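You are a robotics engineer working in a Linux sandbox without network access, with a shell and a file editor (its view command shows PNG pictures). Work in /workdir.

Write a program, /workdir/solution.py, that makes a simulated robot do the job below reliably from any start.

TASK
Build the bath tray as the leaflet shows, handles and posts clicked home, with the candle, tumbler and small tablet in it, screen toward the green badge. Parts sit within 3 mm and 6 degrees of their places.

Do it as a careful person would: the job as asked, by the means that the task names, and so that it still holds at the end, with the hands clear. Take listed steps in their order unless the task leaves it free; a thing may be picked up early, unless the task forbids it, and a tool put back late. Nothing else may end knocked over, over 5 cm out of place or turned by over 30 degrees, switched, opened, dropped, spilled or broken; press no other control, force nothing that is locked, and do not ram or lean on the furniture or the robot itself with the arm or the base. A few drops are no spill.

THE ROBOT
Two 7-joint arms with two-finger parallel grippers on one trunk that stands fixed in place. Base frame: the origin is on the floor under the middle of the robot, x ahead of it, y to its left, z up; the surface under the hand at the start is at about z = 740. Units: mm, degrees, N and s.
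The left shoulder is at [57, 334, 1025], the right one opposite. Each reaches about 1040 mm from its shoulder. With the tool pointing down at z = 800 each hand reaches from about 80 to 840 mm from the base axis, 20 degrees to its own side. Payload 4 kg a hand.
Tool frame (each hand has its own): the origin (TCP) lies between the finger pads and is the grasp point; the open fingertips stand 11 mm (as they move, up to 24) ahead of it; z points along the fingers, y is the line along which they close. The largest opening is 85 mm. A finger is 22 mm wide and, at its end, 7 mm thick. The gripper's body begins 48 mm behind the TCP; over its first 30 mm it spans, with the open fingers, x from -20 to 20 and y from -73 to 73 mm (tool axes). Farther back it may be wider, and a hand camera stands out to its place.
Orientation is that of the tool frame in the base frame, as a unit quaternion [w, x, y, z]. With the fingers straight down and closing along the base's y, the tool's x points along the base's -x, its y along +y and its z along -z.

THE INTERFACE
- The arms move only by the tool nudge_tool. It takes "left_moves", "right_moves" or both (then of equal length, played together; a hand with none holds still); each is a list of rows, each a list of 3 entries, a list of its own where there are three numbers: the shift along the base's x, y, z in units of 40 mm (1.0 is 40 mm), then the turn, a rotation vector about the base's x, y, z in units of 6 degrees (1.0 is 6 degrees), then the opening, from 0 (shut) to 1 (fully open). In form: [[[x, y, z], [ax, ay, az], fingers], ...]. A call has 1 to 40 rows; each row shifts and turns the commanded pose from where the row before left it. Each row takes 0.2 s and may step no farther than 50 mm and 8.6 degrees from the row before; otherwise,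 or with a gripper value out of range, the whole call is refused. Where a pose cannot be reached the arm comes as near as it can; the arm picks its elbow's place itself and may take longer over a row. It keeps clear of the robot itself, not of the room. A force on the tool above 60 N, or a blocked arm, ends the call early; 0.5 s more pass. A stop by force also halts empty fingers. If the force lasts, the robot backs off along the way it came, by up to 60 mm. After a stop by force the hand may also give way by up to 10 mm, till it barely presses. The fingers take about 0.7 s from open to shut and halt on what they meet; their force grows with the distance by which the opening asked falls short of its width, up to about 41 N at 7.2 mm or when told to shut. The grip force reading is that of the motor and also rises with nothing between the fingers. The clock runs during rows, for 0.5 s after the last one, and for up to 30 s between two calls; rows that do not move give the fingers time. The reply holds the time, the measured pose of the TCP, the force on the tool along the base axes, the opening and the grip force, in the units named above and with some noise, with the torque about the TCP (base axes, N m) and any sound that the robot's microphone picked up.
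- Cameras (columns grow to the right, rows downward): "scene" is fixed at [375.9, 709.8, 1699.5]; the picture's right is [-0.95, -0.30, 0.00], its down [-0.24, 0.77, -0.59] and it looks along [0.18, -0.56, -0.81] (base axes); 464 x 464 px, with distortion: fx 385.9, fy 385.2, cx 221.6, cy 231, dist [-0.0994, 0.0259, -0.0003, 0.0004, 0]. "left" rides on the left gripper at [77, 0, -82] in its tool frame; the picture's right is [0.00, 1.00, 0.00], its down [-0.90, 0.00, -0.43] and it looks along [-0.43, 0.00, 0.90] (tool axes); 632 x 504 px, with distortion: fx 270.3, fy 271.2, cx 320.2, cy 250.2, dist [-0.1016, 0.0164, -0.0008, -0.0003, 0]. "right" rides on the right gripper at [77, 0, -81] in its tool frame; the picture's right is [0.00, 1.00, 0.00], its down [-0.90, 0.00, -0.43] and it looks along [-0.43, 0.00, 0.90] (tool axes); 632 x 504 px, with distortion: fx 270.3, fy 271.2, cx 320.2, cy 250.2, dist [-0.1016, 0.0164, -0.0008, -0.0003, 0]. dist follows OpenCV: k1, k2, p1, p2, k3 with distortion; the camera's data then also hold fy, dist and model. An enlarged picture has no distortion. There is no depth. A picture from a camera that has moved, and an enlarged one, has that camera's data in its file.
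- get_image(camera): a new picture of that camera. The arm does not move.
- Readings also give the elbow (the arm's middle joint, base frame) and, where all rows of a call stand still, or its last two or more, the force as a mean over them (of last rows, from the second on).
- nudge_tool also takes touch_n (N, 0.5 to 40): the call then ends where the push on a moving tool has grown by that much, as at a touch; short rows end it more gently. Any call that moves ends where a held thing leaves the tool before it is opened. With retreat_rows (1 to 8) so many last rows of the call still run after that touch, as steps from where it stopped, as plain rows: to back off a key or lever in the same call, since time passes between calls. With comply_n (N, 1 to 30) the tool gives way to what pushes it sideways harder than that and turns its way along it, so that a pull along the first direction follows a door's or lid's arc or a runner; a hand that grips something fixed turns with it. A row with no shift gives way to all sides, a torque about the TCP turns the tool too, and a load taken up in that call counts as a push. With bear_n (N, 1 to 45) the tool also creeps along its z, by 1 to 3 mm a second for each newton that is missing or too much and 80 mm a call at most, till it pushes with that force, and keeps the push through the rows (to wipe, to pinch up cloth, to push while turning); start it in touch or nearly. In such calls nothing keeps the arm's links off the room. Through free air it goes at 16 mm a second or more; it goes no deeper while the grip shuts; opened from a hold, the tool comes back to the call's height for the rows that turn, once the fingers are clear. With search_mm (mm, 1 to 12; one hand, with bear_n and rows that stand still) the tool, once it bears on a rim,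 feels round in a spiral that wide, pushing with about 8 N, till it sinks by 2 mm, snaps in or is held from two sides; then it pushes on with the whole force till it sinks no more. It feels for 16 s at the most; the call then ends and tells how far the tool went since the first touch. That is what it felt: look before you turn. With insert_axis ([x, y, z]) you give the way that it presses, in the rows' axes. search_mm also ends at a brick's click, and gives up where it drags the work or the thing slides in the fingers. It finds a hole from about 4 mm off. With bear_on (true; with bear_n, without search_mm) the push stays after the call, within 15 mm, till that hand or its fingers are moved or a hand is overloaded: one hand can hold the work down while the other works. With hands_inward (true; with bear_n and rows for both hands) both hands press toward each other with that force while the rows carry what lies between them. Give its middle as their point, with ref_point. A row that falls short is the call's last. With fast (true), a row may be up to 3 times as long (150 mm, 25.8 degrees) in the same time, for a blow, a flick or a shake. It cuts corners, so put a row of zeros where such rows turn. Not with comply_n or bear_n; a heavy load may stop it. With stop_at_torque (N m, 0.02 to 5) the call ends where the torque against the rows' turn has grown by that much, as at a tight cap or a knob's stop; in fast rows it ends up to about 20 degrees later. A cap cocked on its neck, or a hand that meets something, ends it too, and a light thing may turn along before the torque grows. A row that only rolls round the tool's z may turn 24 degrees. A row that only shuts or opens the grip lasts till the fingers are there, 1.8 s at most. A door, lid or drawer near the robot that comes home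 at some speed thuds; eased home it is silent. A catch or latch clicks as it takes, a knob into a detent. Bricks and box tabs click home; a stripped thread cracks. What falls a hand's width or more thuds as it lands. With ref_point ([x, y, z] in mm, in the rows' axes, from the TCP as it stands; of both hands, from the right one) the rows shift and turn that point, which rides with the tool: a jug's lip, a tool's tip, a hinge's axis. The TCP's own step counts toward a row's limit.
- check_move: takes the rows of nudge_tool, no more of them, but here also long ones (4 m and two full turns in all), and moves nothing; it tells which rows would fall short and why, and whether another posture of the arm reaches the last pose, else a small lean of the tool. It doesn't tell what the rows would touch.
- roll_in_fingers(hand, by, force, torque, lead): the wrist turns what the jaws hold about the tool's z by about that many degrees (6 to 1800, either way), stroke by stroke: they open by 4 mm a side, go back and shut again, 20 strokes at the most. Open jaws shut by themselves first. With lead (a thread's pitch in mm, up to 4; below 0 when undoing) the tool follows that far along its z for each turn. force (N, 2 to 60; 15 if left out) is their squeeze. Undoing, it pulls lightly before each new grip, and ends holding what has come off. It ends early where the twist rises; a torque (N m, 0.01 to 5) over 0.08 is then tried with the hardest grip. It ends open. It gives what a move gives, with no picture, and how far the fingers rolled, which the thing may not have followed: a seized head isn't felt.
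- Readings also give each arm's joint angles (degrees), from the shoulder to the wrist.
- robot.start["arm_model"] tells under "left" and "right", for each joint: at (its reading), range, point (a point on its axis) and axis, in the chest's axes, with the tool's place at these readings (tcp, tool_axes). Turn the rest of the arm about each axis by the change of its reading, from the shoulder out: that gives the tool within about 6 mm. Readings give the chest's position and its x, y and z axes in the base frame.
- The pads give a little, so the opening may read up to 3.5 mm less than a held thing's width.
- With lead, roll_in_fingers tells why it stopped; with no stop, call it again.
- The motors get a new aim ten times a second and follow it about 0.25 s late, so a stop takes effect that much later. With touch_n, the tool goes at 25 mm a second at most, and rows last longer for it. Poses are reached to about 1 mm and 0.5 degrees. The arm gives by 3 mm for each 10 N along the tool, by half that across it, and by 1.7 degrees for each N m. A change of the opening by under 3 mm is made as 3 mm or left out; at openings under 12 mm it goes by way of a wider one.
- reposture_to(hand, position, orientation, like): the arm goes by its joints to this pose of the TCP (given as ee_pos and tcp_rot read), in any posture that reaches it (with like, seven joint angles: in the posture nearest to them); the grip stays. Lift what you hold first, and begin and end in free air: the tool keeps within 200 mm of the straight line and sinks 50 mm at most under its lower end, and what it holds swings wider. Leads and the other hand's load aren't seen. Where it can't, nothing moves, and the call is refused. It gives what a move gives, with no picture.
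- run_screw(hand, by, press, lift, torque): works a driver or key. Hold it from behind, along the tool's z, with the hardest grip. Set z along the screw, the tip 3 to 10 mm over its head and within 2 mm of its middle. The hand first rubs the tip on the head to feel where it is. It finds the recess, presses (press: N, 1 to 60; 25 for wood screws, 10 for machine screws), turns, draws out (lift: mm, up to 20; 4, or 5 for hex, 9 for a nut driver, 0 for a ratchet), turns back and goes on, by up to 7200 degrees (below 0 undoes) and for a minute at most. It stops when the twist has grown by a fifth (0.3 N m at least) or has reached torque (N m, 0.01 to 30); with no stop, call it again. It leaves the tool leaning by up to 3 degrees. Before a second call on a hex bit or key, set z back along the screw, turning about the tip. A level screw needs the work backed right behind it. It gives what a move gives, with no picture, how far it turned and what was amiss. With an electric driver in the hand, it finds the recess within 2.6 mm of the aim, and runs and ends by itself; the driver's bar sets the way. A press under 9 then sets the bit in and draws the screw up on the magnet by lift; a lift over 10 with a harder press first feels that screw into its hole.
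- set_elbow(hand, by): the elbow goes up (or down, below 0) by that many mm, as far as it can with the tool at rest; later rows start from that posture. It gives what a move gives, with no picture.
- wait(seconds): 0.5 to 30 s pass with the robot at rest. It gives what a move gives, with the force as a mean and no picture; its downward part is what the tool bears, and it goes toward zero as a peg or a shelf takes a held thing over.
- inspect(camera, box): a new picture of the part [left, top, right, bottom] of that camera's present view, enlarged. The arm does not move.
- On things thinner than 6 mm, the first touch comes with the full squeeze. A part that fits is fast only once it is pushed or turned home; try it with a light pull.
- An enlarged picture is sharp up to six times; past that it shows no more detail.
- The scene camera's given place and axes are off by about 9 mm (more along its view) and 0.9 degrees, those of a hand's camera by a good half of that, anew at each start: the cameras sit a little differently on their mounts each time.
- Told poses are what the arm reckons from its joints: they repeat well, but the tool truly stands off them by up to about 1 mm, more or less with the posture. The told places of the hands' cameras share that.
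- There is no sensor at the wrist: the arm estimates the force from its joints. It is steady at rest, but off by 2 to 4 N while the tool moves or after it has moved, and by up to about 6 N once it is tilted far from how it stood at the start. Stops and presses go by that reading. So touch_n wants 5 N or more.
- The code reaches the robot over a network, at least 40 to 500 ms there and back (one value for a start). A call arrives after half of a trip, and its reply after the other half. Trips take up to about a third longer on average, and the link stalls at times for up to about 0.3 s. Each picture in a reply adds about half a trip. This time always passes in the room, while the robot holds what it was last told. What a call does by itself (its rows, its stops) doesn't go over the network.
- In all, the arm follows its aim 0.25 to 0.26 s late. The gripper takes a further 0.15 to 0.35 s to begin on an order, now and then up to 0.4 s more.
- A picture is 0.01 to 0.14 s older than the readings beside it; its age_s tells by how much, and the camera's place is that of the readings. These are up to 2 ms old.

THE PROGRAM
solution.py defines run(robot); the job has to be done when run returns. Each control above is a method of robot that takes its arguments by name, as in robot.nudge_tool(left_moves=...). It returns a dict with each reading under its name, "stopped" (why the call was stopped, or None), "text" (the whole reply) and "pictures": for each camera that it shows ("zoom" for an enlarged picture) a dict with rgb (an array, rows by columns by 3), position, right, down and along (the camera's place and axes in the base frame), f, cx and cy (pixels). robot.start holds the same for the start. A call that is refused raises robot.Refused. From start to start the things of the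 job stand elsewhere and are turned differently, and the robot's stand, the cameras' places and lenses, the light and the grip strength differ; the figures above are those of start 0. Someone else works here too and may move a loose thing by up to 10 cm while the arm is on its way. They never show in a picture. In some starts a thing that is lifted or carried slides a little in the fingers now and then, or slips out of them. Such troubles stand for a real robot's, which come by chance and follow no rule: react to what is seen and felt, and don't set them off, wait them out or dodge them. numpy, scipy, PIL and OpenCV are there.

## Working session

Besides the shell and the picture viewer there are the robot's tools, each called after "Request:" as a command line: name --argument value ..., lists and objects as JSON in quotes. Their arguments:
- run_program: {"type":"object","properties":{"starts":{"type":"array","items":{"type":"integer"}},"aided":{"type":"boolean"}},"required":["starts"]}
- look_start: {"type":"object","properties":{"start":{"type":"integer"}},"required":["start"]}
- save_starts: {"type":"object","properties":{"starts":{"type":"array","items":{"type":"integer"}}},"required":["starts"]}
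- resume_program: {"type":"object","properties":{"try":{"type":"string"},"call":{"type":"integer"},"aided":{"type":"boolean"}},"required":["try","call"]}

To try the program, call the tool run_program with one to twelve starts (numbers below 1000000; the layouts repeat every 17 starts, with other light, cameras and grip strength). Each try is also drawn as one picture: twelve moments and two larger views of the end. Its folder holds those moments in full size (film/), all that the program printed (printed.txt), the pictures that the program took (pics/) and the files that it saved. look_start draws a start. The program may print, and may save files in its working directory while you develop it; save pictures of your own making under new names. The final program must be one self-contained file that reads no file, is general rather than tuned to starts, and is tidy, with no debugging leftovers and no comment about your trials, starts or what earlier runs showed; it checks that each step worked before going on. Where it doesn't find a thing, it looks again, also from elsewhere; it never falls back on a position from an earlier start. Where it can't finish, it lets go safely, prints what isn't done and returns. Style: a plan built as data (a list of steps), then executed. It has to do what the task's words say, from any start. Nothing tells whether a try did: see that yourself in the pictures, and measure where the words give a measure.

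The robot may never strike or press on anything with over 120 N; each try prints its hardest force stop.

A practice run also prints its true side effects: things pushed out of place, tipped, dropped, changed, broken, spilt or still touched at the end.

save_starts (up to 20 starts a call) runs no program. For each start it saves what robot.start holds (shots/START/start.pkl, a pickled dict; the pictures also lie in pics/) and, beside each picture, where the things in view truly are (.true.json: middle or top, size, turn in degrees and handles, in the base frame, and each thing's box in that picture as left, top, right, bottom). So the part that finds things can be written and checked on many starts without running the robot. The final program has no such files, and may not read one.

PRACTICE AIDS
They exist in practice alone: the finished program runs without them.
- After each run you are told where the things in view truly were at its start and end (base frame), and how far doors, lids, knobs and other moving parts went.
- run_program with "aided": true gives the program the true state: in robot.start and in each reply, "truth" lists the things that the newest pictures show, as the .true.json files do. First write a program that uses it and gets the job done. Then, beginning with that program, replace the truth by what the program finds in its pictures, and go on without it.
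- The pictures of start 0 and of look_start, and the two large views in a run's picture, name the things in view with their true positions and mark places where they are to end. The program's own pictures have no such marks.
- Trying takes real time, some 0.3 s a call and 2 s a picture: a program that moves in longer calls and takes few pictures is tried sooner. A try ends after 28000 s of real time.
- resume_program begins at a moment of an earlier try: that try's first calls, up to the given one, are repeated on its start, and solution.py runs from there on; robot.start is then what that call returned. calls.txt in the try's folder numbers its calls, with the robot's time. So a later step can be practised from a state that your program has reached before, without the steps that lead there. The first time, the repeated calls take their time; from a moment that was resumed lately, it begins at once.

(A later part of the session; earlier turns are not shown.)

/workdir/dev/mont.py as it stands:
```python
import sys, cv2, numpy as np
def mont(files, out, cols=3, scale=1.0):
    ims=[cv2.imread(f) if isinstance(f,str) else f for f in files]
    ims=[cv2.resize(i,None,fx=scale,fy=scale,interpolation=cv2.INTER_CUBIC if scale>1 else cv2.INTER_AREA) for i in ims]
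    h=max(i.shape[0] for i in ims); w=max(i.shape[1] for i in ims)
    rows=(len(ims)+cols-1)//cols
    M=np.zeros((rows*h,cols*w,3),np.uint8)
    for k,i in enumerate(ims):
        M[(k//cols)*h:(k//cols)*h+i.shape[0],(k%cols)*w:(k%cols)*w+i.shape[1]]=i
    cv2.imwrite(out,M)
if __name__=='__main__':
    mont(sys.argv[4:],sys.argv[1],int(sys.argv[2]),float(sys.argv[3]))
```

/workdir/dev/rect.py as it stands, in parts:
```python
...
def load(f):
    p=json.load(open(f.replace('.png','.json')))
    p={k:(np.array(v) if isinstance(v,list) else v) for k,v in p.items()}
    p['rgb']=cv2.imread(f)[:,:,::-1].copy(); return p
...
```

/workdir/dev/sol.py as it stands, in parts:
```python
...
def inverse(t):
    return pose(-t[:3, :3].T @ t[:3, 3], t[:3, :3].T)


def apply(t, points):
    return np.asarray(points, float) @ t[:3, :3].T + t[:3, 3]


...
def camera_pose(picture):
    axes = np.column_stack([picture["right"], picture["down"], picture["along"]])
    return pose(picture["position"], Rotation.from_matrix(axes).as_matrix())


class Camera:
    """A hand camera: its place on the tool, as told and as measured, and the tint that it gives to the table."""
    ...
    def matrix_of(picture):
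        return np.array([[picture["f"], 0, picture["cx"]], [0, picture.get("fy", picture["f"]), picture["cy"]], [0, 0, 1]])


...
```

```bash
cd /workdir; ls runs/016_start107/film | tail -4; python3 dev/mont.py dev/m.png 2 1.0 $(ls runs/016_start107/film/*.png | tail -1) $(ls runs/016_start105/film/*.png | tail -1) runs/016_start107/pics/000_scene.png runs/016_start105/pics/000_scene.png; python3 - <<'E'
import json,glob
for f in sorted(glob.glob('/workdir/shots/*/pics/000_scene.json'))+glob.glob('/workdir/runs/01[56]*/pics/000_scene.json'):
    print(f.split('/')[3][-3:],[round(x) for x in json.load(open(f))['position']],end='; ')
E
```

```text
08_60s.png
09_60s.png
10_69s.png
11_70s.png
0 [376, 710, 1700]; 1 [300, 806, 1563]; 10 [235, -678, 1680]; 11 [207, 859, 1478]; 12 [346, -81, 1951]; 13 [310, 756, 1639]; 14 [243, 1171, 1716]; 15 [390, 774, 1736]; 16 [326, 1008, 1468]; 2 [18, 1078, 1645]; 3 [51, 868, 1472]; 4 [352, 914, 1443]; 5 [-817, 1587, 2106]; 6 [144, 1105, 1795]; 7 [150, -131, 1968]; 8 [258, 940, 1432]; 9 [184, 756, 1487]; 105 [46, 1185, 2279]; 106 [-27, 1220, 2166]; 104 [354, 809, 1566]; 103 [78, 786, 1482]; 107 [285, 1088, 1934]; 102 [-231, 906, 2308]; 
```

View /workdir/dev/m.png

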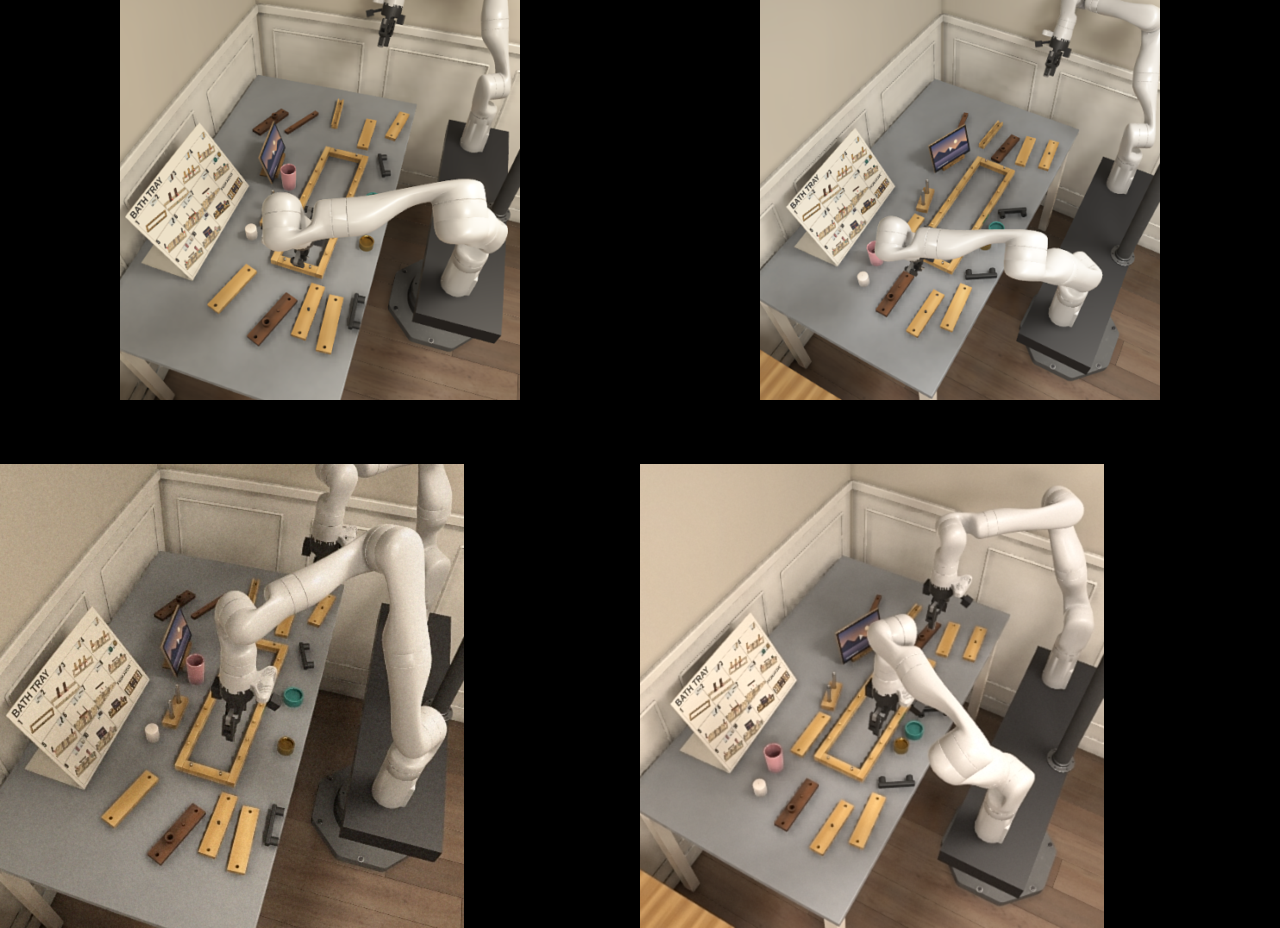

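```bash
cd /workdir/dev; cat > t23.py <<'E'
from fits import *
import json
ims=[]
for s in range(17):
    d=f'/workdir/shots/{s}'; st=pickle.load(open(d+'/start.pkl','rb')); p=st['pictures']['scene']
    fr=[t for g in glob.glob(d+'/pics/*.true.json') for t in json.load(open(g))['things'] if 'frame' in t['name']][0]; c=np.array(fr['centre']); print(s,c[:2],fr['yaw'],end='; ')
    xs=np.arange(650,-400,-5.); ys=np.arange(900,-900,-5.); G=np.stack(np.broadcast_arrays(xs[:,None]+c[0],ys[None]+c[1],740.),-1)
    L=apply(inverse(camera_pose(p)),G.reshape(-1,3)); u=cv2.projectPoints(L,np.zeros(3),np.zeros(3),Camera.matrix_of(p),np.array(p['dist'],float))[0].reshape(len(xs),len(ys),2).astype(np.float32)
    im=cv2.remap(np.ascontiguousarray(p['rgb'][:,:,::-1]),u,None,cv2.INTER_LINEAR)
    for y in (-700,700): im[::4,int((900-y)/5)]=(0,0,255)
    for x in (-250,500): im[int((650-x)/5),::4]=(0,0,255)
    ims.append(im)
mont(ims[:16],'m.png',4)
E
python3 t23.py
```

```text
0 [535.  12.] -91.0; 1 [530. -60.] -91.0; 2 [564.  27.] -90.0; 3 [545. 100.] -90.0; 4 [500.  14.] -93.0; 5 [536. 160.] -92.0; 6 [555.  57.] -90.0; 7 [506.  -9.] -93.0; 8 [569.  36.] -89.0; 9 [559. -50.] -90.0; 10 [555. -29.] -90.0; 11 [495.   0.] -90.0; 12 [543. 130.] -90.0; 13 [562. -14.] -89.0; 14 [508.  41.] -90.0; 15 [554.  88.] -89.0; 16 [501.  62.] -87.0; 
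```

View /workdir/dev/m.png

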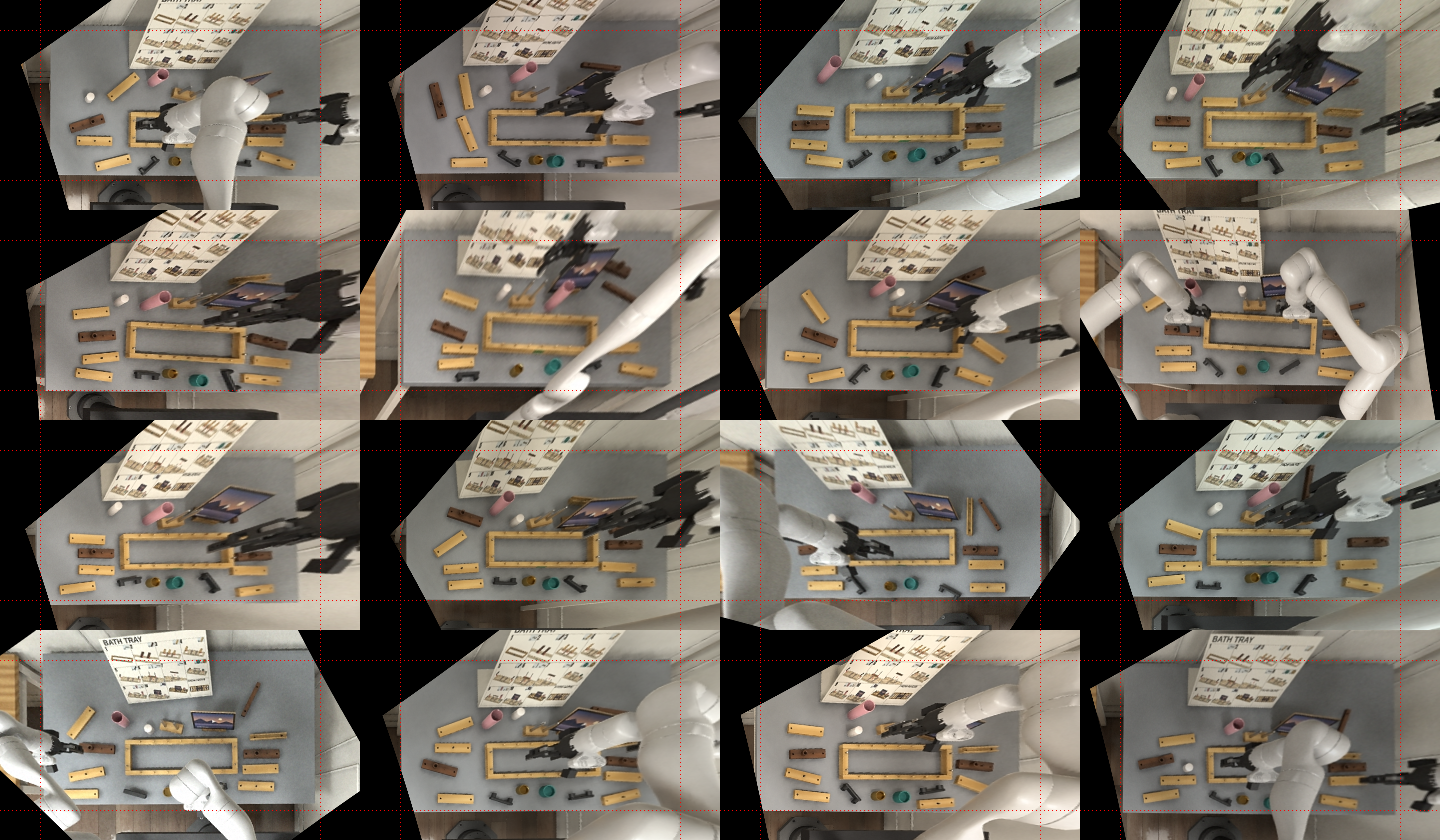

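```bash
cd /workdir; awk -F'[][ ]' '$2>=399 && $2<=440 || $2>=534 && $2<=587' runs/016_start106/log.txt | grep -v anchor | sed 's/stopped in row \([0-9]*\) ([a-z]* hand): the force on the tool changed.*/TOUCH \1/; s/\.0\([],]\)/\1/g; s/, /,/g' | grep -v "nud 1 " | cut -c1-200; grep -n "socket slat" runs/016_start106/log.txt | grep -E "check|PICK|measure" | sed 's/\.0\([],]\)/\1/g; s/, /,/g' | cut -c1-170 | head -9
```

```text
[399 711] TAKE_STOCK ['post']
[399 711] TAKE_STOCK -> ['missing','last','post',[505.7,124.6,748.4],[-1,0.05,-0]]
[399 711] PICK right post at [694,-11,794] site (0,0,66) tilt 15 tip 0 gap 10 cost 1.3 to [527,78,783]
[400 727]   . l nud 17  [479.9,500.5,1041.1] F [0,2,2] w 85.1  
[401 731]   . r nud 19  [679.9,-17.7,871.8] F [-0,0,0] w 34.1  
[402 731]   fit confirm post block 1 sup 0.56 n 124 dbt 0.29 d [0.4,0.5,0] r [0,0,0.5] at [694.9,19.5,751]
[403 731]   fit confirm post 2 sup 0.91 n 172 dbt 0.20 d [-1.1,-0.4,0] r [0,-0,-0] at [694,-10.8,793.8]
[405 735]   . r nud 8 {'touch_n': 10} [690.7,-11.9,823.2] F [-2,-0,1] w 34.1  
[406 737]   . r nud 5  [690.6,-12,823.1] F [-1,-0,1] w 14.1  
[407 738]   . r nud 3  [690.4,-11.8,847.6] F [1,-0,-0] w 14.1  
[407 738] INSERT 
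[408 741]   . r nud 10  [523.2,78.3,894.1] F [-0,-2,3] w 14.1  
[410 741]   fit measure_load post 2 sup 0.97 n 65 dbt 0.53 d [0.4,-0.1,0.9] r [-0.1,-0.5,-0] at [527.1,78.9,865.7]
[411 742]   . r nud 3  [523.4,78.4,880] F [0,0,1] w 14.1  
[413 742]   fit measure_load post 2 sup 0.94 n 62 dbt 0.60 d [-0,-0.1,-0.1] r [-0.1,0.2,-0] at [527.1,79.1,851.5]
[419 748]   . r nud 13 {'touch_n': 10} [524.6,82,872.2] F [1,1,2] w 14.1 TOUCH 7
[421 748]   fit measure_load post 2 sup 0.98 n 54 dbt 0.99 d [-0,-0,0.1] r [0,0.2,0] at [528.5,83.1,843.9]
[422 750]   . r nud 2  [524,82.3,881.5] F [1,-1,1] w 14.1  
[424 750]   fit measure_load post 2 sup 0.99 n 61 dbt 0.60 d [0,-0,-0.3] r [0.1,-0.2,-0] at [527.9,83.3,852.9]
[427 754]   . r nud 15 {'touch_n': 10} [524.1,79.7,873.2] F [0,-2,3] w 14.1 TOUCH 10
[429 754]   fit measure_load post 2 sup 0.98 n 59 dbt 0.61 d [-0,-0,0.3] r [0.1,0,-0] at [528,80.6,844.9]
[430 756]   . r nud 2  [524.4,82.7,881.7] F [1,-2,0] w 14.1  
[432 756]   fit measure_load post 2 sup 0.97 n 60 dbt 0.56 d [-0.2,-0.1,-0.3] r [0,0.1,0] at [528.1,83.5,853.1]
[435 760]   . r nud 15 {'touch_n': 10} [524,79.8,873] F [0,-0,2] w 14.1 TOUCH 9
[437 760]   fit measure_load post 2 sup 0.96 n 60 dbt 0.56 d [0,0,-0] r [0.1,0,0] at [527.7,80.4,844.4]
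[438 762]   . r nud 3  [524,82.4,895.3] F [1,0,1] w 14.1  
[438 762] TROUBLE insert it does not go into its seat
[438 762] ATTEMPT post (left)
[438 762] PUT_BACK 
[438 762] SET_DOWN 
[439 765]   . r nud 10  [690.9,-7.8,852.3] F [0,-0,-1] w 14.1  
[440 766]   . r nud 3  [690.9,-7.8,852.3] F [0,-0,-1] w 14.1  
[534 891] TAKE_STOCK ['post']
[534 891] TAKE_STOCK -> ['missing','last','post',[522.9,172.5,786.1],[-1,0.04,0.01]]
[534 891] PICK right post at [523,172,786] site (0,0,66) tilt 2 tip 0 gap 10 cost 0.5 to [663,33,747]
[535 915]   . l nud 18  [478.4,500.1,1039.9] F [-0,2,-0] w 85.1  
[536 920]   . r nud 24  [504.2,177.6,862] F [0,0,0] w 33.7  
[537 922]   . r nud 3  [504.3,177.4,862.2] F [0,-0,0] w 33.7  
[538 923]   . r nud 3  [504.3,177.3,862] F [0,-0,1] w 33.7  
[539 923]   fit confirm post 1 sup 0.59 n 92 dbt 0.30 d [2.4,2,0] r [0,0,0.3] at [525.3,174.5,786.1]
[541 926]   . r nud 8 {'touch_n': 10} [506.3,175.8,809.6] F [1,1,-0] w 33.7  
[542 928]   . r nud 5  [506.5,176.1,810.2] F [1,2,0] w 5.5  
[543 929]   . r nud 3  [506.5,176,810.2] F [1,2,0] w 34.3  
[544 931]   . r nud 4  [507.1,176.7,860.7] F [0,-1,1] w 34.3  
[544 931] TROUBLE pick the fingers did not close on it
[544 931] ATTEMPT post (right)
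[544 931] SEARCH 
[545 936]   . r nud 24  [479.6,-501.6,1038.8] F [-1,0,3] w 34.3  
[546 939]   . l nud 12  [578.8,230.3,950.2] F [0,1,2] w 85.1  
[548 944]   . l nud 20  [447.3,193.4,950.5] F [0,2,-0] w 85.1  
[550 949]   . l nud 24  [462.6,159.7,950.8] F [2,1,0] w 85.1  
[551 949] TAKE_STOCK ['post']
[551 949]   fit gone post 3 sup 0.07 n 44 dbt 1.46 d [-0.4,-0.1,0] r [-0,-0,0] at [505.3,124.5,748.4]
[551 949] TAKE_STOCK -> ['missing','post','last','post',[570.3,-8.3,798.1],[-0.06,-1,-0.01]]
[552 954]   . l nud 8  [452.3,216.8,950.3] F [1,-0,1] w 85.1  
[554 958]   . l nud 20  [321.7,179.2,950.2] F [1,1,-1] w 85.1  
[556 964]   . l nud 24  [336.2,145.2,950.6] F [-0,1,0] w 85.1  
[557 965]   . l nud 3  [336.2,145.2,950.7] F [-0,1,0] w 85.1  
[558 966]   . l nud 3  [336.2,145.2,950.6] F [-0,1,0] w 85.1  
[559 966] TAKE_STOCK ['post']
[559 966] TAKE_STOCK -> ['missing','last','post',[490.2,116.7,782],[1,-0.05,0]]
[559 966] PICK right post at [570,-8,798] site (0,0,66) tilt 46 tip 0 gap 4 cost 5.3 to [521,-54,783]
[560 972]   . l nud 15  [480,501.7,1040] F [1,2,1] w 85.1  
[561 976]   . r nud 17  [570.4,-73.5,839.7] F [-2,0,2] w 22.4  
[562 976]   fit confirm post 1 sup 0.65 n 100 dbt 0.98 d [1.7,7.8,-0.1] r [0,-0,-0.6] at [571.9,-0.5,797.9]
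[564 979]   . r nud 8 {'touch_n': 10} [570.7,-30.3,805.2] F [-0,0,2] w 22.4  
[565 981]   . r nud 5  [570.5,-30.2,805.1] F [-1,1,2] w 14.1  
[566 982]   . r nud 3  [570.1,-30.7,829.3] F [-1,0,0] w 14.1  
[566 982] INSERT 
[567 988]   . r nud 24  [526,-60.5,894.7] F [0,1,-2] w 14.1  
[568 989]   . r nud 3  [526.1,-60.5,894.9] F [-0,1,-2] w 14.1  
[569 990]   . r nud 3  [526.1,-60.5,894.8] F [-0,1,-2] w 14.1  
[570 990]   fit measure_tray frame 1 sup 0.85 n 1329 dbt 0.13 d [1,1.4,0.1] r [0,-0,0.2] at [500.2,14.6,759.3] ERR [0.2,0.6,0.3] tilt 0
[571 990]   fit measure_load post 2 sup 0.95 n 108 dbt 0.60 d [-7,4.4,-1.9] r [1.1,1.4,-0] at [512.9,-52.2,863.2]
[572 992]   . r nud 3  [535.2,-59.9,885.9] F [-1,1,-2] w 14.1  
[574 992]   fit measure_load post 2 sup 0.95 n 104 dbt 0.38 d [-0.2,0.1,-0] r [-0.1,-0.2,-0] at [522.3,-51.9,854]
[577 997]   . r nud 15 {'touch_n': 10} [535.6,-60.9,863.8] F [-1,-0,6] w 14.1  
[579 997]   fit measure_load post 2 sup 0.92 n 71 dbt 0.42 d [-0.2,0.1,0.1] r [-0,-0.1,0] at [522.3,-52.6,832]
[581 1000]   . r nud 3  [535.6,-61.1,865.1] F [-1,-0,-0] w 28.8  
[582 1002]   . r nud 4  [564,-79.5,901.6] F [-3,1,1] w 28.8  
[582 1002] CHECK 
[584 1002]   fit check post 2 sup 0.93 n 167 dbt 0.21 d [-0.1,-0.5,1.7] r [0.2,-0,0] at [521.7,-53,831.9]
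[584 1002] PRESS 
[585 1005]   . r nud 5  [543.1,-83.7,1027.5] F [-0,1,0] w 28.8  right hand out of reach,approached as far as the arm can: row 4 (row 4: joint 6 at its end (1 is at the shoulder); short by 18.0 mm and 
[586 1008]   . r rep 0  [521.6,-52.2,1080.5] F [1,1,-0] w 28.8  
[587 1010]   . r nud 8  [521.7,-52.6,930.8] F [0,1,1] w 28.8  
22:[30 102] PICK left socket slat at [530,434,755] site (0,0,7.0) tilt 0 tip 0 gap 10 cost 0.9 to [503,80,769]
43:[46 132] PICK right socket slat at [520,363,754] site (40,0,7.0) tilt 28 tip 0 gap 10 cost 5.1 to [520,-15,878]
53:[55 167]   fit measure_load socket slat 1 sup 0.99 n 116 dbt 0.66 d [0.3,0.1,-0.1] r [0.1,-0.5,-0] at [521.5,0.5,877] ERR [0.5,16.5,2] tilt 94
57:[60 174]   fit measure_load socket slat 2 sup 0.58 n 263 dbt 0.51 d [-0.1,0.2,0] r [-0.1,-0.1,0] at [521.3,0.5,877.4] ERR [0.3,16.5,1.4] tilt 94
69:[71 194]   fit measure_load socket slat 2 sup 0.73 n 356 dbt 0.18 d [-0.8,0,0.5] r [-0.7,-0.2,-0.1] at [500,80,816.2] ERR [-1,0,17.2] tilt 179
72:[74 196]   fit measure_load socket slat 2 sup 0.78 n 356 dbt 0.18 d [-0.4,-0.1,-0.4] r [-0.7,0.3,0.1] at [501.1,79.8,802.5] ERR [-0.9,-0.2,17.5] tilt 179
77:[79 201]   fit measure_load socket slat 2 sup 0.75 n 354 dbt 0.17 d [0.2,0,0.2] r [-0.4,-0.1,0.1] at [502,79,784] ERR [-1,0,17] tilt 180
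83:[84 205]   fit check socket slat 2 sup 0.75 n 440 dbt 0.18 d [-0.3,0,0.2] r [-0.5,-0,0.1] at [501.8,78.8,783.4] ERR [-1.2,-0.2,16.4] tilt 180
85:[84 205] PICK right socket slat at [511,-404,755] site (0,0,7.0) tilt 0 tip 0 gap 10 cost 1.2 to [496,-53,768]
```

```bash
cd /workdir; wc -l src/*.py; cat dev/build.sh; ls runs | tail -20
```

```text
   80 src/a_geom.py
  228 src/b_shapes.py
  392 src/c_vision.py
  182 src/d_arm.py
  172 src/e_bench.py
  305 src/f_grips.py
   48 src/g_plan.py
  469 src/h_build.py
 1876 total
#!/bin/bash
cd /workdir
cat src/*.py > dev/sol.py
cp dev/sol.py solution.py
for t in "$@"; do cat dev/$t >> solution.py; done
008_start60
008_start61
008_start62
008_start63
008_start64
008_start65
009_start51
010_start51
011_start68
011_start75
012_start68
013_start75
014_start68
014_start75
015_start102
015_start103
015_start104
016_start105
016_start106
016_start107
```

```bash
cd /workdir; cat src/a_geom.py src/b_shapes.py
```

```text
"""Builds the bath tray of the leaflet with two arms and their hand cameras.

Lengths are in mm, angles in degrees, poses are 4 x 4 matrices.
"""
from dataclasses import dataclass, replace
from functools import cached_property, lru_cache
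from itertools import islice, product

import cv2
import numpy as np
from scipy.optimize import linprog
from scipy.spatial.transform import Rotation

# ---------------------------------------------------------------- geometry

TABLE = 740.0
X, Y, Z = np.eye(3)


def pose(position=(0, 0, 0), rotation=None):
    t = np.eye(4)
    t[:3, 3] = position
    if rotation is not None:
        t[:3, :3] = rotation
    return t


def turn(vector):
    """The rotation matrix of a rotation vector in degrees."""
    return cv2.Rodrigues(np.radians(np.asarray(vector, float)))[0]


def turn_between(a, b):
    """The rotation vector, in base axes, that turns pose a into pose b."""
    return Rotation.from_matrix(b[:3, :3] @ a[:3, :3].T).as_rotvec(degrees=True)


def planar(x, y, z, yaw=0.0):
    return pose((x, y, z), turn(Z * yaw))


def shifted(t, by):
    return pose(t[:3, 3] + by, t[:3, :3])


def inverse(t):
    return pose(-t[:3, :3].T @ t[:3, 3], t[:3, :3].T)


def apply(t, points):
    return np.asarray(points, float) @ t[:3, :3].T + t[:3, 3]


def norm(v):
    return np.linalg.norm(v, axis=-1)


def unit(v):
    return v / np.maximum(norm(v), 1e-9)[..., None]


def angle(a, b):
    return np.degrees(np.arccos(np.clip((unit(a) * unit(b)).sum(-1), -1, 1)))


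def heading(v):
    return float(np.degrees(np.arctan2(v[1], v[0])))


def glide(a, b, laps=0, step=40.0, turn_step=7.5):
    """Poses from a to b: a straight line, a spin about the vertical (with whole laps added) and a tilt."""
    x, y, z, w = Rotation.from_matrix(b[:3, :3] @ a[:3, :3].T).as_quat(canonical=True)
    spin = np.degrees(2 * np.arctan2(z, w)) + 360 * laps
    tilt = turn_between(a, pose(rotation=turn(-Z * spin)) @ b)
    way = b[:3, 3] - a[:3, 3]
    n = int(max(1, np.ceil(norm(way) / step), np.ceil(np.hypot(spin, norm(tilt)) / turn_step)))
    return [pose(a[:3, 3] + s * way, turn(Z * spin * s) @ turn(tilt * s) @ a[:3, :3])
            for s in np.arange(1, n + 1) / n]


# ---------------------------------------------------------------- shapes


@dataclass
class Solid:
    """A box, or a cylinder along its z (narrower by taper at its foot)."""
    pose: np.ndarray
    half: np.ndarray
    round: bool = False
    bevel: float = 0.0
    taper: float = 0.0
    colour: str = None

    def corners(self, grow=0.0):
        if not self.round:
            return apply(self.pose, np.array(list(product((-1, 1), repeat=3))) * (self.half + grow))
        rim = circle(16)
        return apply(self.pose, np.vstack([rim * (self.half[0] + grow - less) + Z * end * (self.half[2] + grow)
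                                           for end, less in ((1, 0), (-1, self.taper))]))

    def edges(self, step):
        """Rows of point, tangent and the normals of the two faces that meet there."""
        rows = []
        if self.round:
            for end, less in ((1, 0), (-1, self.taper)):
                rows.append(ring_edges(Z * end * self.half[2], self.half[0] - less, end, 1, step))
        else:
            for k, a, b in product(range(3), (-1, 1), (-1, 1)):
                along, first, second = np.roll(np.eye(3), -k, axis=0) * [[1], [a], [b]]
                reach = self.half[k] - self.bevel - 1
                at = np.linspace(-reach, reach, max(3, int(2 * reach / step)))[:, None] * along
                at += (first + second) * self.half
                rows.append(np.stack(np.broadcast_arrays(at, along, first, second), axis=1))
        rows = np.concatenate(rows) @ self.pose[:3, :3].T
        rows[:, 0] += self.pose[:3, 3]
        return rows


def circle(n):
    a = np.arange(n) * 2 * np.pi / n
    return np.column_stack([np.cos(a), np.sin(a), np.zeros(n)])


def ring_edges(centre, radius, facing, outward, step):
    rim = circle(max(16, int(2 * np.pi * radius / step)))
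    return np.stack(np.broadcast_arrays(centre + rim * radius, np.cross(Z, rim), Z * facing, rim * outward), axis=1)


def box(length, width, foot, top, x=0.0, y=0.0, within=pose(), **more):
    return Solid(within @ pose((x, y, (foot + top) / 2)), np.array([length, width, top - foot]) / 2, **more)


def rod(diameter, foot, top, x=0.0, y=0.0, **more):
    return box(diameter, diameter, foot, top, x, y, round=True, **more)


class Bodies:
    """Many solids in one frame, for distances and lines of sight."""

    def __init__(self, placed):
        placed = [(t @ s.pose, s) for t, solids in placed for s in solids]
        self.poses = np.array([t for t, _ in placed]).reshape(-1, 4, 4)
        self.half = np.array([s.half for _, s in placed]).reshape(-1, 3)
        self.round = np.array([s.round for _, s in placed], bool)
        self.bevel = np.array([s.bevel for _, s in placed], float)

    def local(self, points, which):
        return (points - self.poses[which, None, :3, 3]) @ self.poses[which, :3, :3]

    def distance(self, points, limit=60.0):
        """Signed distance from each point to the nearest solid, up to the limit."""
        centres = self.poses[:, :3, 3]
        extent = (np.abs(self.poses[:, :3, :3]) @ self.half[..., None])[..., 0] + limit
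        near = ((centres + extent > points.min(0)) & (centres - extent < points.max(0))).all(1)
        local, is_round = np.abs(self.local(points, near)), self.round[near]
        out = local - self.half[near, None]
        out[is_round, :, 0] = norm(local[is_round, :, :2]) - self.half[near][is_round, :1]
        out[is_round, :, 1] = -1e3
        out += self.bevel[near, None, None]
        return (norm(np.maximum(out, 0)) + np.minimum(out.max(2), 0) - self.bevel[near, None]).min(0, initial=limit)

    def hide(self, points, eye, grow=0.0):
        """Which points cannot be seen from the eye."""
        if not len(points):
            return np.zeros(0, bool)
        centres = self.poses[:, :3, 3]
        extent = (np.abs(self.poses[:, :3, :3]) @ self.half[..., None])[..., 0] + grow
        near = ((centres + extent > np.minimum(points.min(0), eye))
                & (centres - extent < np.maximum(points.max(0), eye))).all(1)
        start, half, is_round = self.local(points, near), self.half[near, None] + grow, self.round[near]
        way = self.local(eye[None], near) - start + 1e-9
        first, last = (-np.sign(way) * half - start) / way, (np.sign(way) * half - start) / way
        s, w = start[is_round, :, :2], way[is_round, :, :2]
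        a, b = (w * w).sum(2), (s * w).sum(2)
        square = b * b - a * ((s * s).sum(2) - half[is_round, :, 0] ** 2)
        root = np.sign(square) * np.sqrt(np.abs(square))
        first[is_round, :, 0], last[is_round, :, 0] = (-b - root) / a, (-b + root) / a
        return (np.maximum(first.max(2), 0) < np.minimum(last.min(2), 1)).any(0)


class Shape:
    """A kind of thing: its solids, the rims of its holes (x, y, z, diameter, facing) and its colour.

    The origin is the middle of its underside. It looks the same after a turn by 360 / fold about z (any turn at 0).
    It is looked for in level slices at the given shares of its height. Its mark is a spot that is dark or not
    and so tells it from things like it.
    """

    def __init__(self, name, colour, solids, holes=(), fold=2, step=4.0, slices=(0.2, 0.85), mark=None):
        self.name, self.colour, self.solids, self.fold = name, colour, solids, fold
        self.slices, self.mark = slices, mark
        self.bodies = Bodies([(pose(), solids)])
        self.cores = Bodies([(pose(), [Solid(s.pose, s.half - max(s.bevel, s.taper), s.round) for s in solids])])
        rows, self.bevels, self.plain = [], [], []
        for solid in solids:
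            edges = solid.edges(step)
            others = Bodies([(pose(), [s for s in solids if s is not solid])])
            rows.append(edges[others.distance(edges[:, 0]) > 0.3])
            self.bevels += [solid.bevel] * len(rows[-1])
            self.plain += [solid.colour is None] * len(rows[-1])
        for x, y, z, diameter, facing in holes:
            rows.append(ring_edges((x, y, z), diameter / 2, facing, 1, step))
            rows[-1][:, 3] = rows[-1][:, 2]
            self.bevels += [0.0] * len(rows[-1])
            self.plain += [False] * len(rows[-1])
        self.edges, self.bevels, self.plain = np.concatenate(rows), np.array(self.bevels), np.array(self.plain)
        self.corners = np.vstack([s.corners() for s in solids])
        self.middle = (self.corners.min(0) + self.corners.max(0)) / 2
        self.radius = norm(self.corners - self.middle).max()
        self.points = np.vstack([self.edges[::2, 0]] + [
            np.linspace(*s.corners().reshape(2, -1, 3)[:, ::2], int(s.half[2] / 5) + 2).reshape(-1, 3)
            for s in solids if s.round])

    def seen_edges(self, eye):
        """Points and tangents of the edges that face the eye, their outward side, and which are outline."""
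        at, along, first, second = self.edges.transpose(1, 0, 2)
        sight = unit(eye - at)
        faces = np.stack([(first * sight).sum(1), (second * sight).sum(1)]) > 0
        outline = faces[0] != faces[1]
        out = unit(np.cross(along, sight))
        out *= np.where((out * (first + second)).sum(1) < 0, -1, 1)[:, None]
        at = at + self.bevels[:, None] * (np.where(outline[:, None], out, unit(first + second)) - first - second)
        keep = faces.any(0)
        found = [(at[keep], out[keep], (outline & self.plain)[keep])]
        for s in self.solids:
            local = apply(inverse(s.pose), eye)
            if s.round and norm(local[:2]) > s.half[0] + 0.1 * abs(local[2]):
                spread = np.degrees(np.arccos(s.half[0] / norm(local[:2])))
                up = np.linspace(-1, 1, max(3, int(s.half[2] / 1.5)) + 2)[1:-1, None]
                for side in (-1, 1):
                    radial = turn(Z * (heading(local) + side * spread)) @ X
                    line = apply(s.pose, radial * (s.half[0] - s.taper * (1 - up) / 2) + Z * up * s.half[2])
                    found.append((line, np.tile(s.pose[:3, :3] @ radial, (len(up), 1)),
                                  np.full(len(up), s.colour is None)))
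        at, out, outline = (np.concatenate(column) for column in zip(*found))
        keep = ~self.cores.hide(at, eye, -0.3)
        return at[keep], out[keep], outline[keep]

    def resting(self, rotation, level=TABLE):
        """Its pose with that rotation, its middle over the origin and its lowest point at the level."""
        middle = rotation @ self.middle
        return pose((-middle[0], -middle[1], level - (self.corners @ rotation[2]).min()), rotation)


def through_holes(spacing, top):
    return [(x, 0, z, 9.6, facing) for x in (-spacing, spacing) for z, facing in ((0, -1), (top, 1))]


PITCH = 66.0        # from slat to slat
RAIL_TOP = 28.0
DECK = RAIL_TOP + 14.0
SLAT = box(176, 44, 0, 14)

FRAME = Shape("frame", "wood",
              [box(22, 550, 0, RAIL_TOP, x=x, bevel=1) for x in (-75, 75)]
              + [box(128, 26, 0, RAIL_TOP, y=y, bevel=1) for y in (-262, 262)]
              + [rod(7, RAIL_TOP, 38, x, PITCH * k, colour="peg") for x in (-75, 75) for k in range(-3, 4)]
              + [rod(7, RAIL_TOP, 38, x, y, colour="steel") for x in (-42, 42) for y in (-262, 262)], step=6)
PLAIN_SLAT = Shape("plain slat", "wood", [SLAT], through_holes(75, 14), mark=((0, 0, 19), False))
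PEG_SLAT = Shape("peg slat", "wood", [SLAT, rod(7.6, 14, 22.5, colour="black")], through_holes(75, 14),
                 mark=((0, 0, 19), True))
SOCKET_SLAT = Shape("socket slat", "walnut", [SLAT, rod(26, 14, 30, x=25, colour="peg"),
                                              rod(7, 14, 22.5, x=-25, colour="peg")],
                    through_holes(75, 14) + [(25, 0, 30, 16.5, 1)], fold=1, mark=((25, 0, 30), True))
LEDGE = Shape("grooved ledge", "wood", [box(180, 26, 0, 12)] + [box(180, 6, 12, 20, y=y) for y in (-10, 10)],
              through_holes(PITCH, 12))
BAR = Shape("back bar", "walnut", [box(180, 20, 0, 14)], through_holes(PITCH, 14))
HANDLE = Shape("handle", "black", [box(112, 22, 21, 33, bevel=3)] + [rod(21.6, 0, 21, x=x) for x in (-42, 42)],
               step=3)
POST = Shape("post", "steel", [rod(14, 0, 84), rod(7, 84, 93.5)], fold=0)
DISH = Shape("votive dish", "brass", [rod(48, 0, 25)], [(0, 0, 25, 41, 1)], fold=0)
HOLDER = Shape("tumbler holder", "teal", [rod(59, 0, 27)], [(0, 0, 27, 53, 1)], fold=0)
CANDLE = Shape("candle", "white", [rod(38, 0, 45.3)], fold=0, step=3)
TUMBLER = Shape("tumbler", "pink", [rod(55, 0, 88, taper=3.5)], [(0, 0, 88, 49, 1)], fold=0)
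TABLET = Shape("tablet", "screen", [box(200, 7, 0, 135, bevel=0.8), box(184, 0.7, 8, 127, y=-3.5, colour="lit")],
               fold=1, slices=(0.12, 0.9))
STAND = Shape("tablet stand", "wood", [box(126, 8, 0, 17, y=-10), box(126, 80, 0, 8, y=26), box(126, 30, 0, 70, y=40)], fold=1)
LEAFLET = Shape("leaflet", "white", [box(432, 3, 0, 340)], fold=1, step=10, slices=(0.02,))
BLOCK = Shape("post block", "wood", [box(110, 42, 0, 22, bevel=1)], [(x, 0, 22, 17, 1) for x in (-30, 30)])


def fingertip(width):
    """How far the fingertips stand ahead of the TCP at an opening."""
    return np.sqrt(57.5 ** 2 - (width / 2 - 5.5) ** 2) - 33.0


def hand_solids(width):
    """The fingers and their links, then the gripper's body, in the tool frame."""
    def link(side, a, b, broad, thick):
        a, b = np.array([0, side * a[0], a[1]]), np.array([0, side * b[0], b[1]])
        along = unit(b - a)
        return box(broad, thick, 0, norm(b - a), within=pose(a, np.column_stack([X, np.cross(along, X), along])))

    half, tip = width / 2, fingertip(width)
    elbow = (55 + width / 12, -72 - width / 4)
    solids = []
    for side in (-1, 1):
        solids += [link(side, (half + 3.75, tip), (half + 3.75, tip - 38), 22, 7.5),
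                   link(side, (half + 5, tip - 12), (half + 12, tip - 45), 15, 9),
                   link(side, (half + 2, tip - 49), (half + 31, tip - 58), 28, 14),
                   link(side, (half + 9, tip - 46), (13, -84), 39, 12),
                   link(side, (half + 25.5, tip - 57), elbow, 28, 13)]
    return solids + [box(40, 130, -100, -78), rod(78, -150, -70)]


WRIST = [box(70, 36, -122, -76, x=70), box(50, 60, -165, -135, x=58), box(30, 36, -120, -82, x=-41), rod(88, -360, -150)]
```

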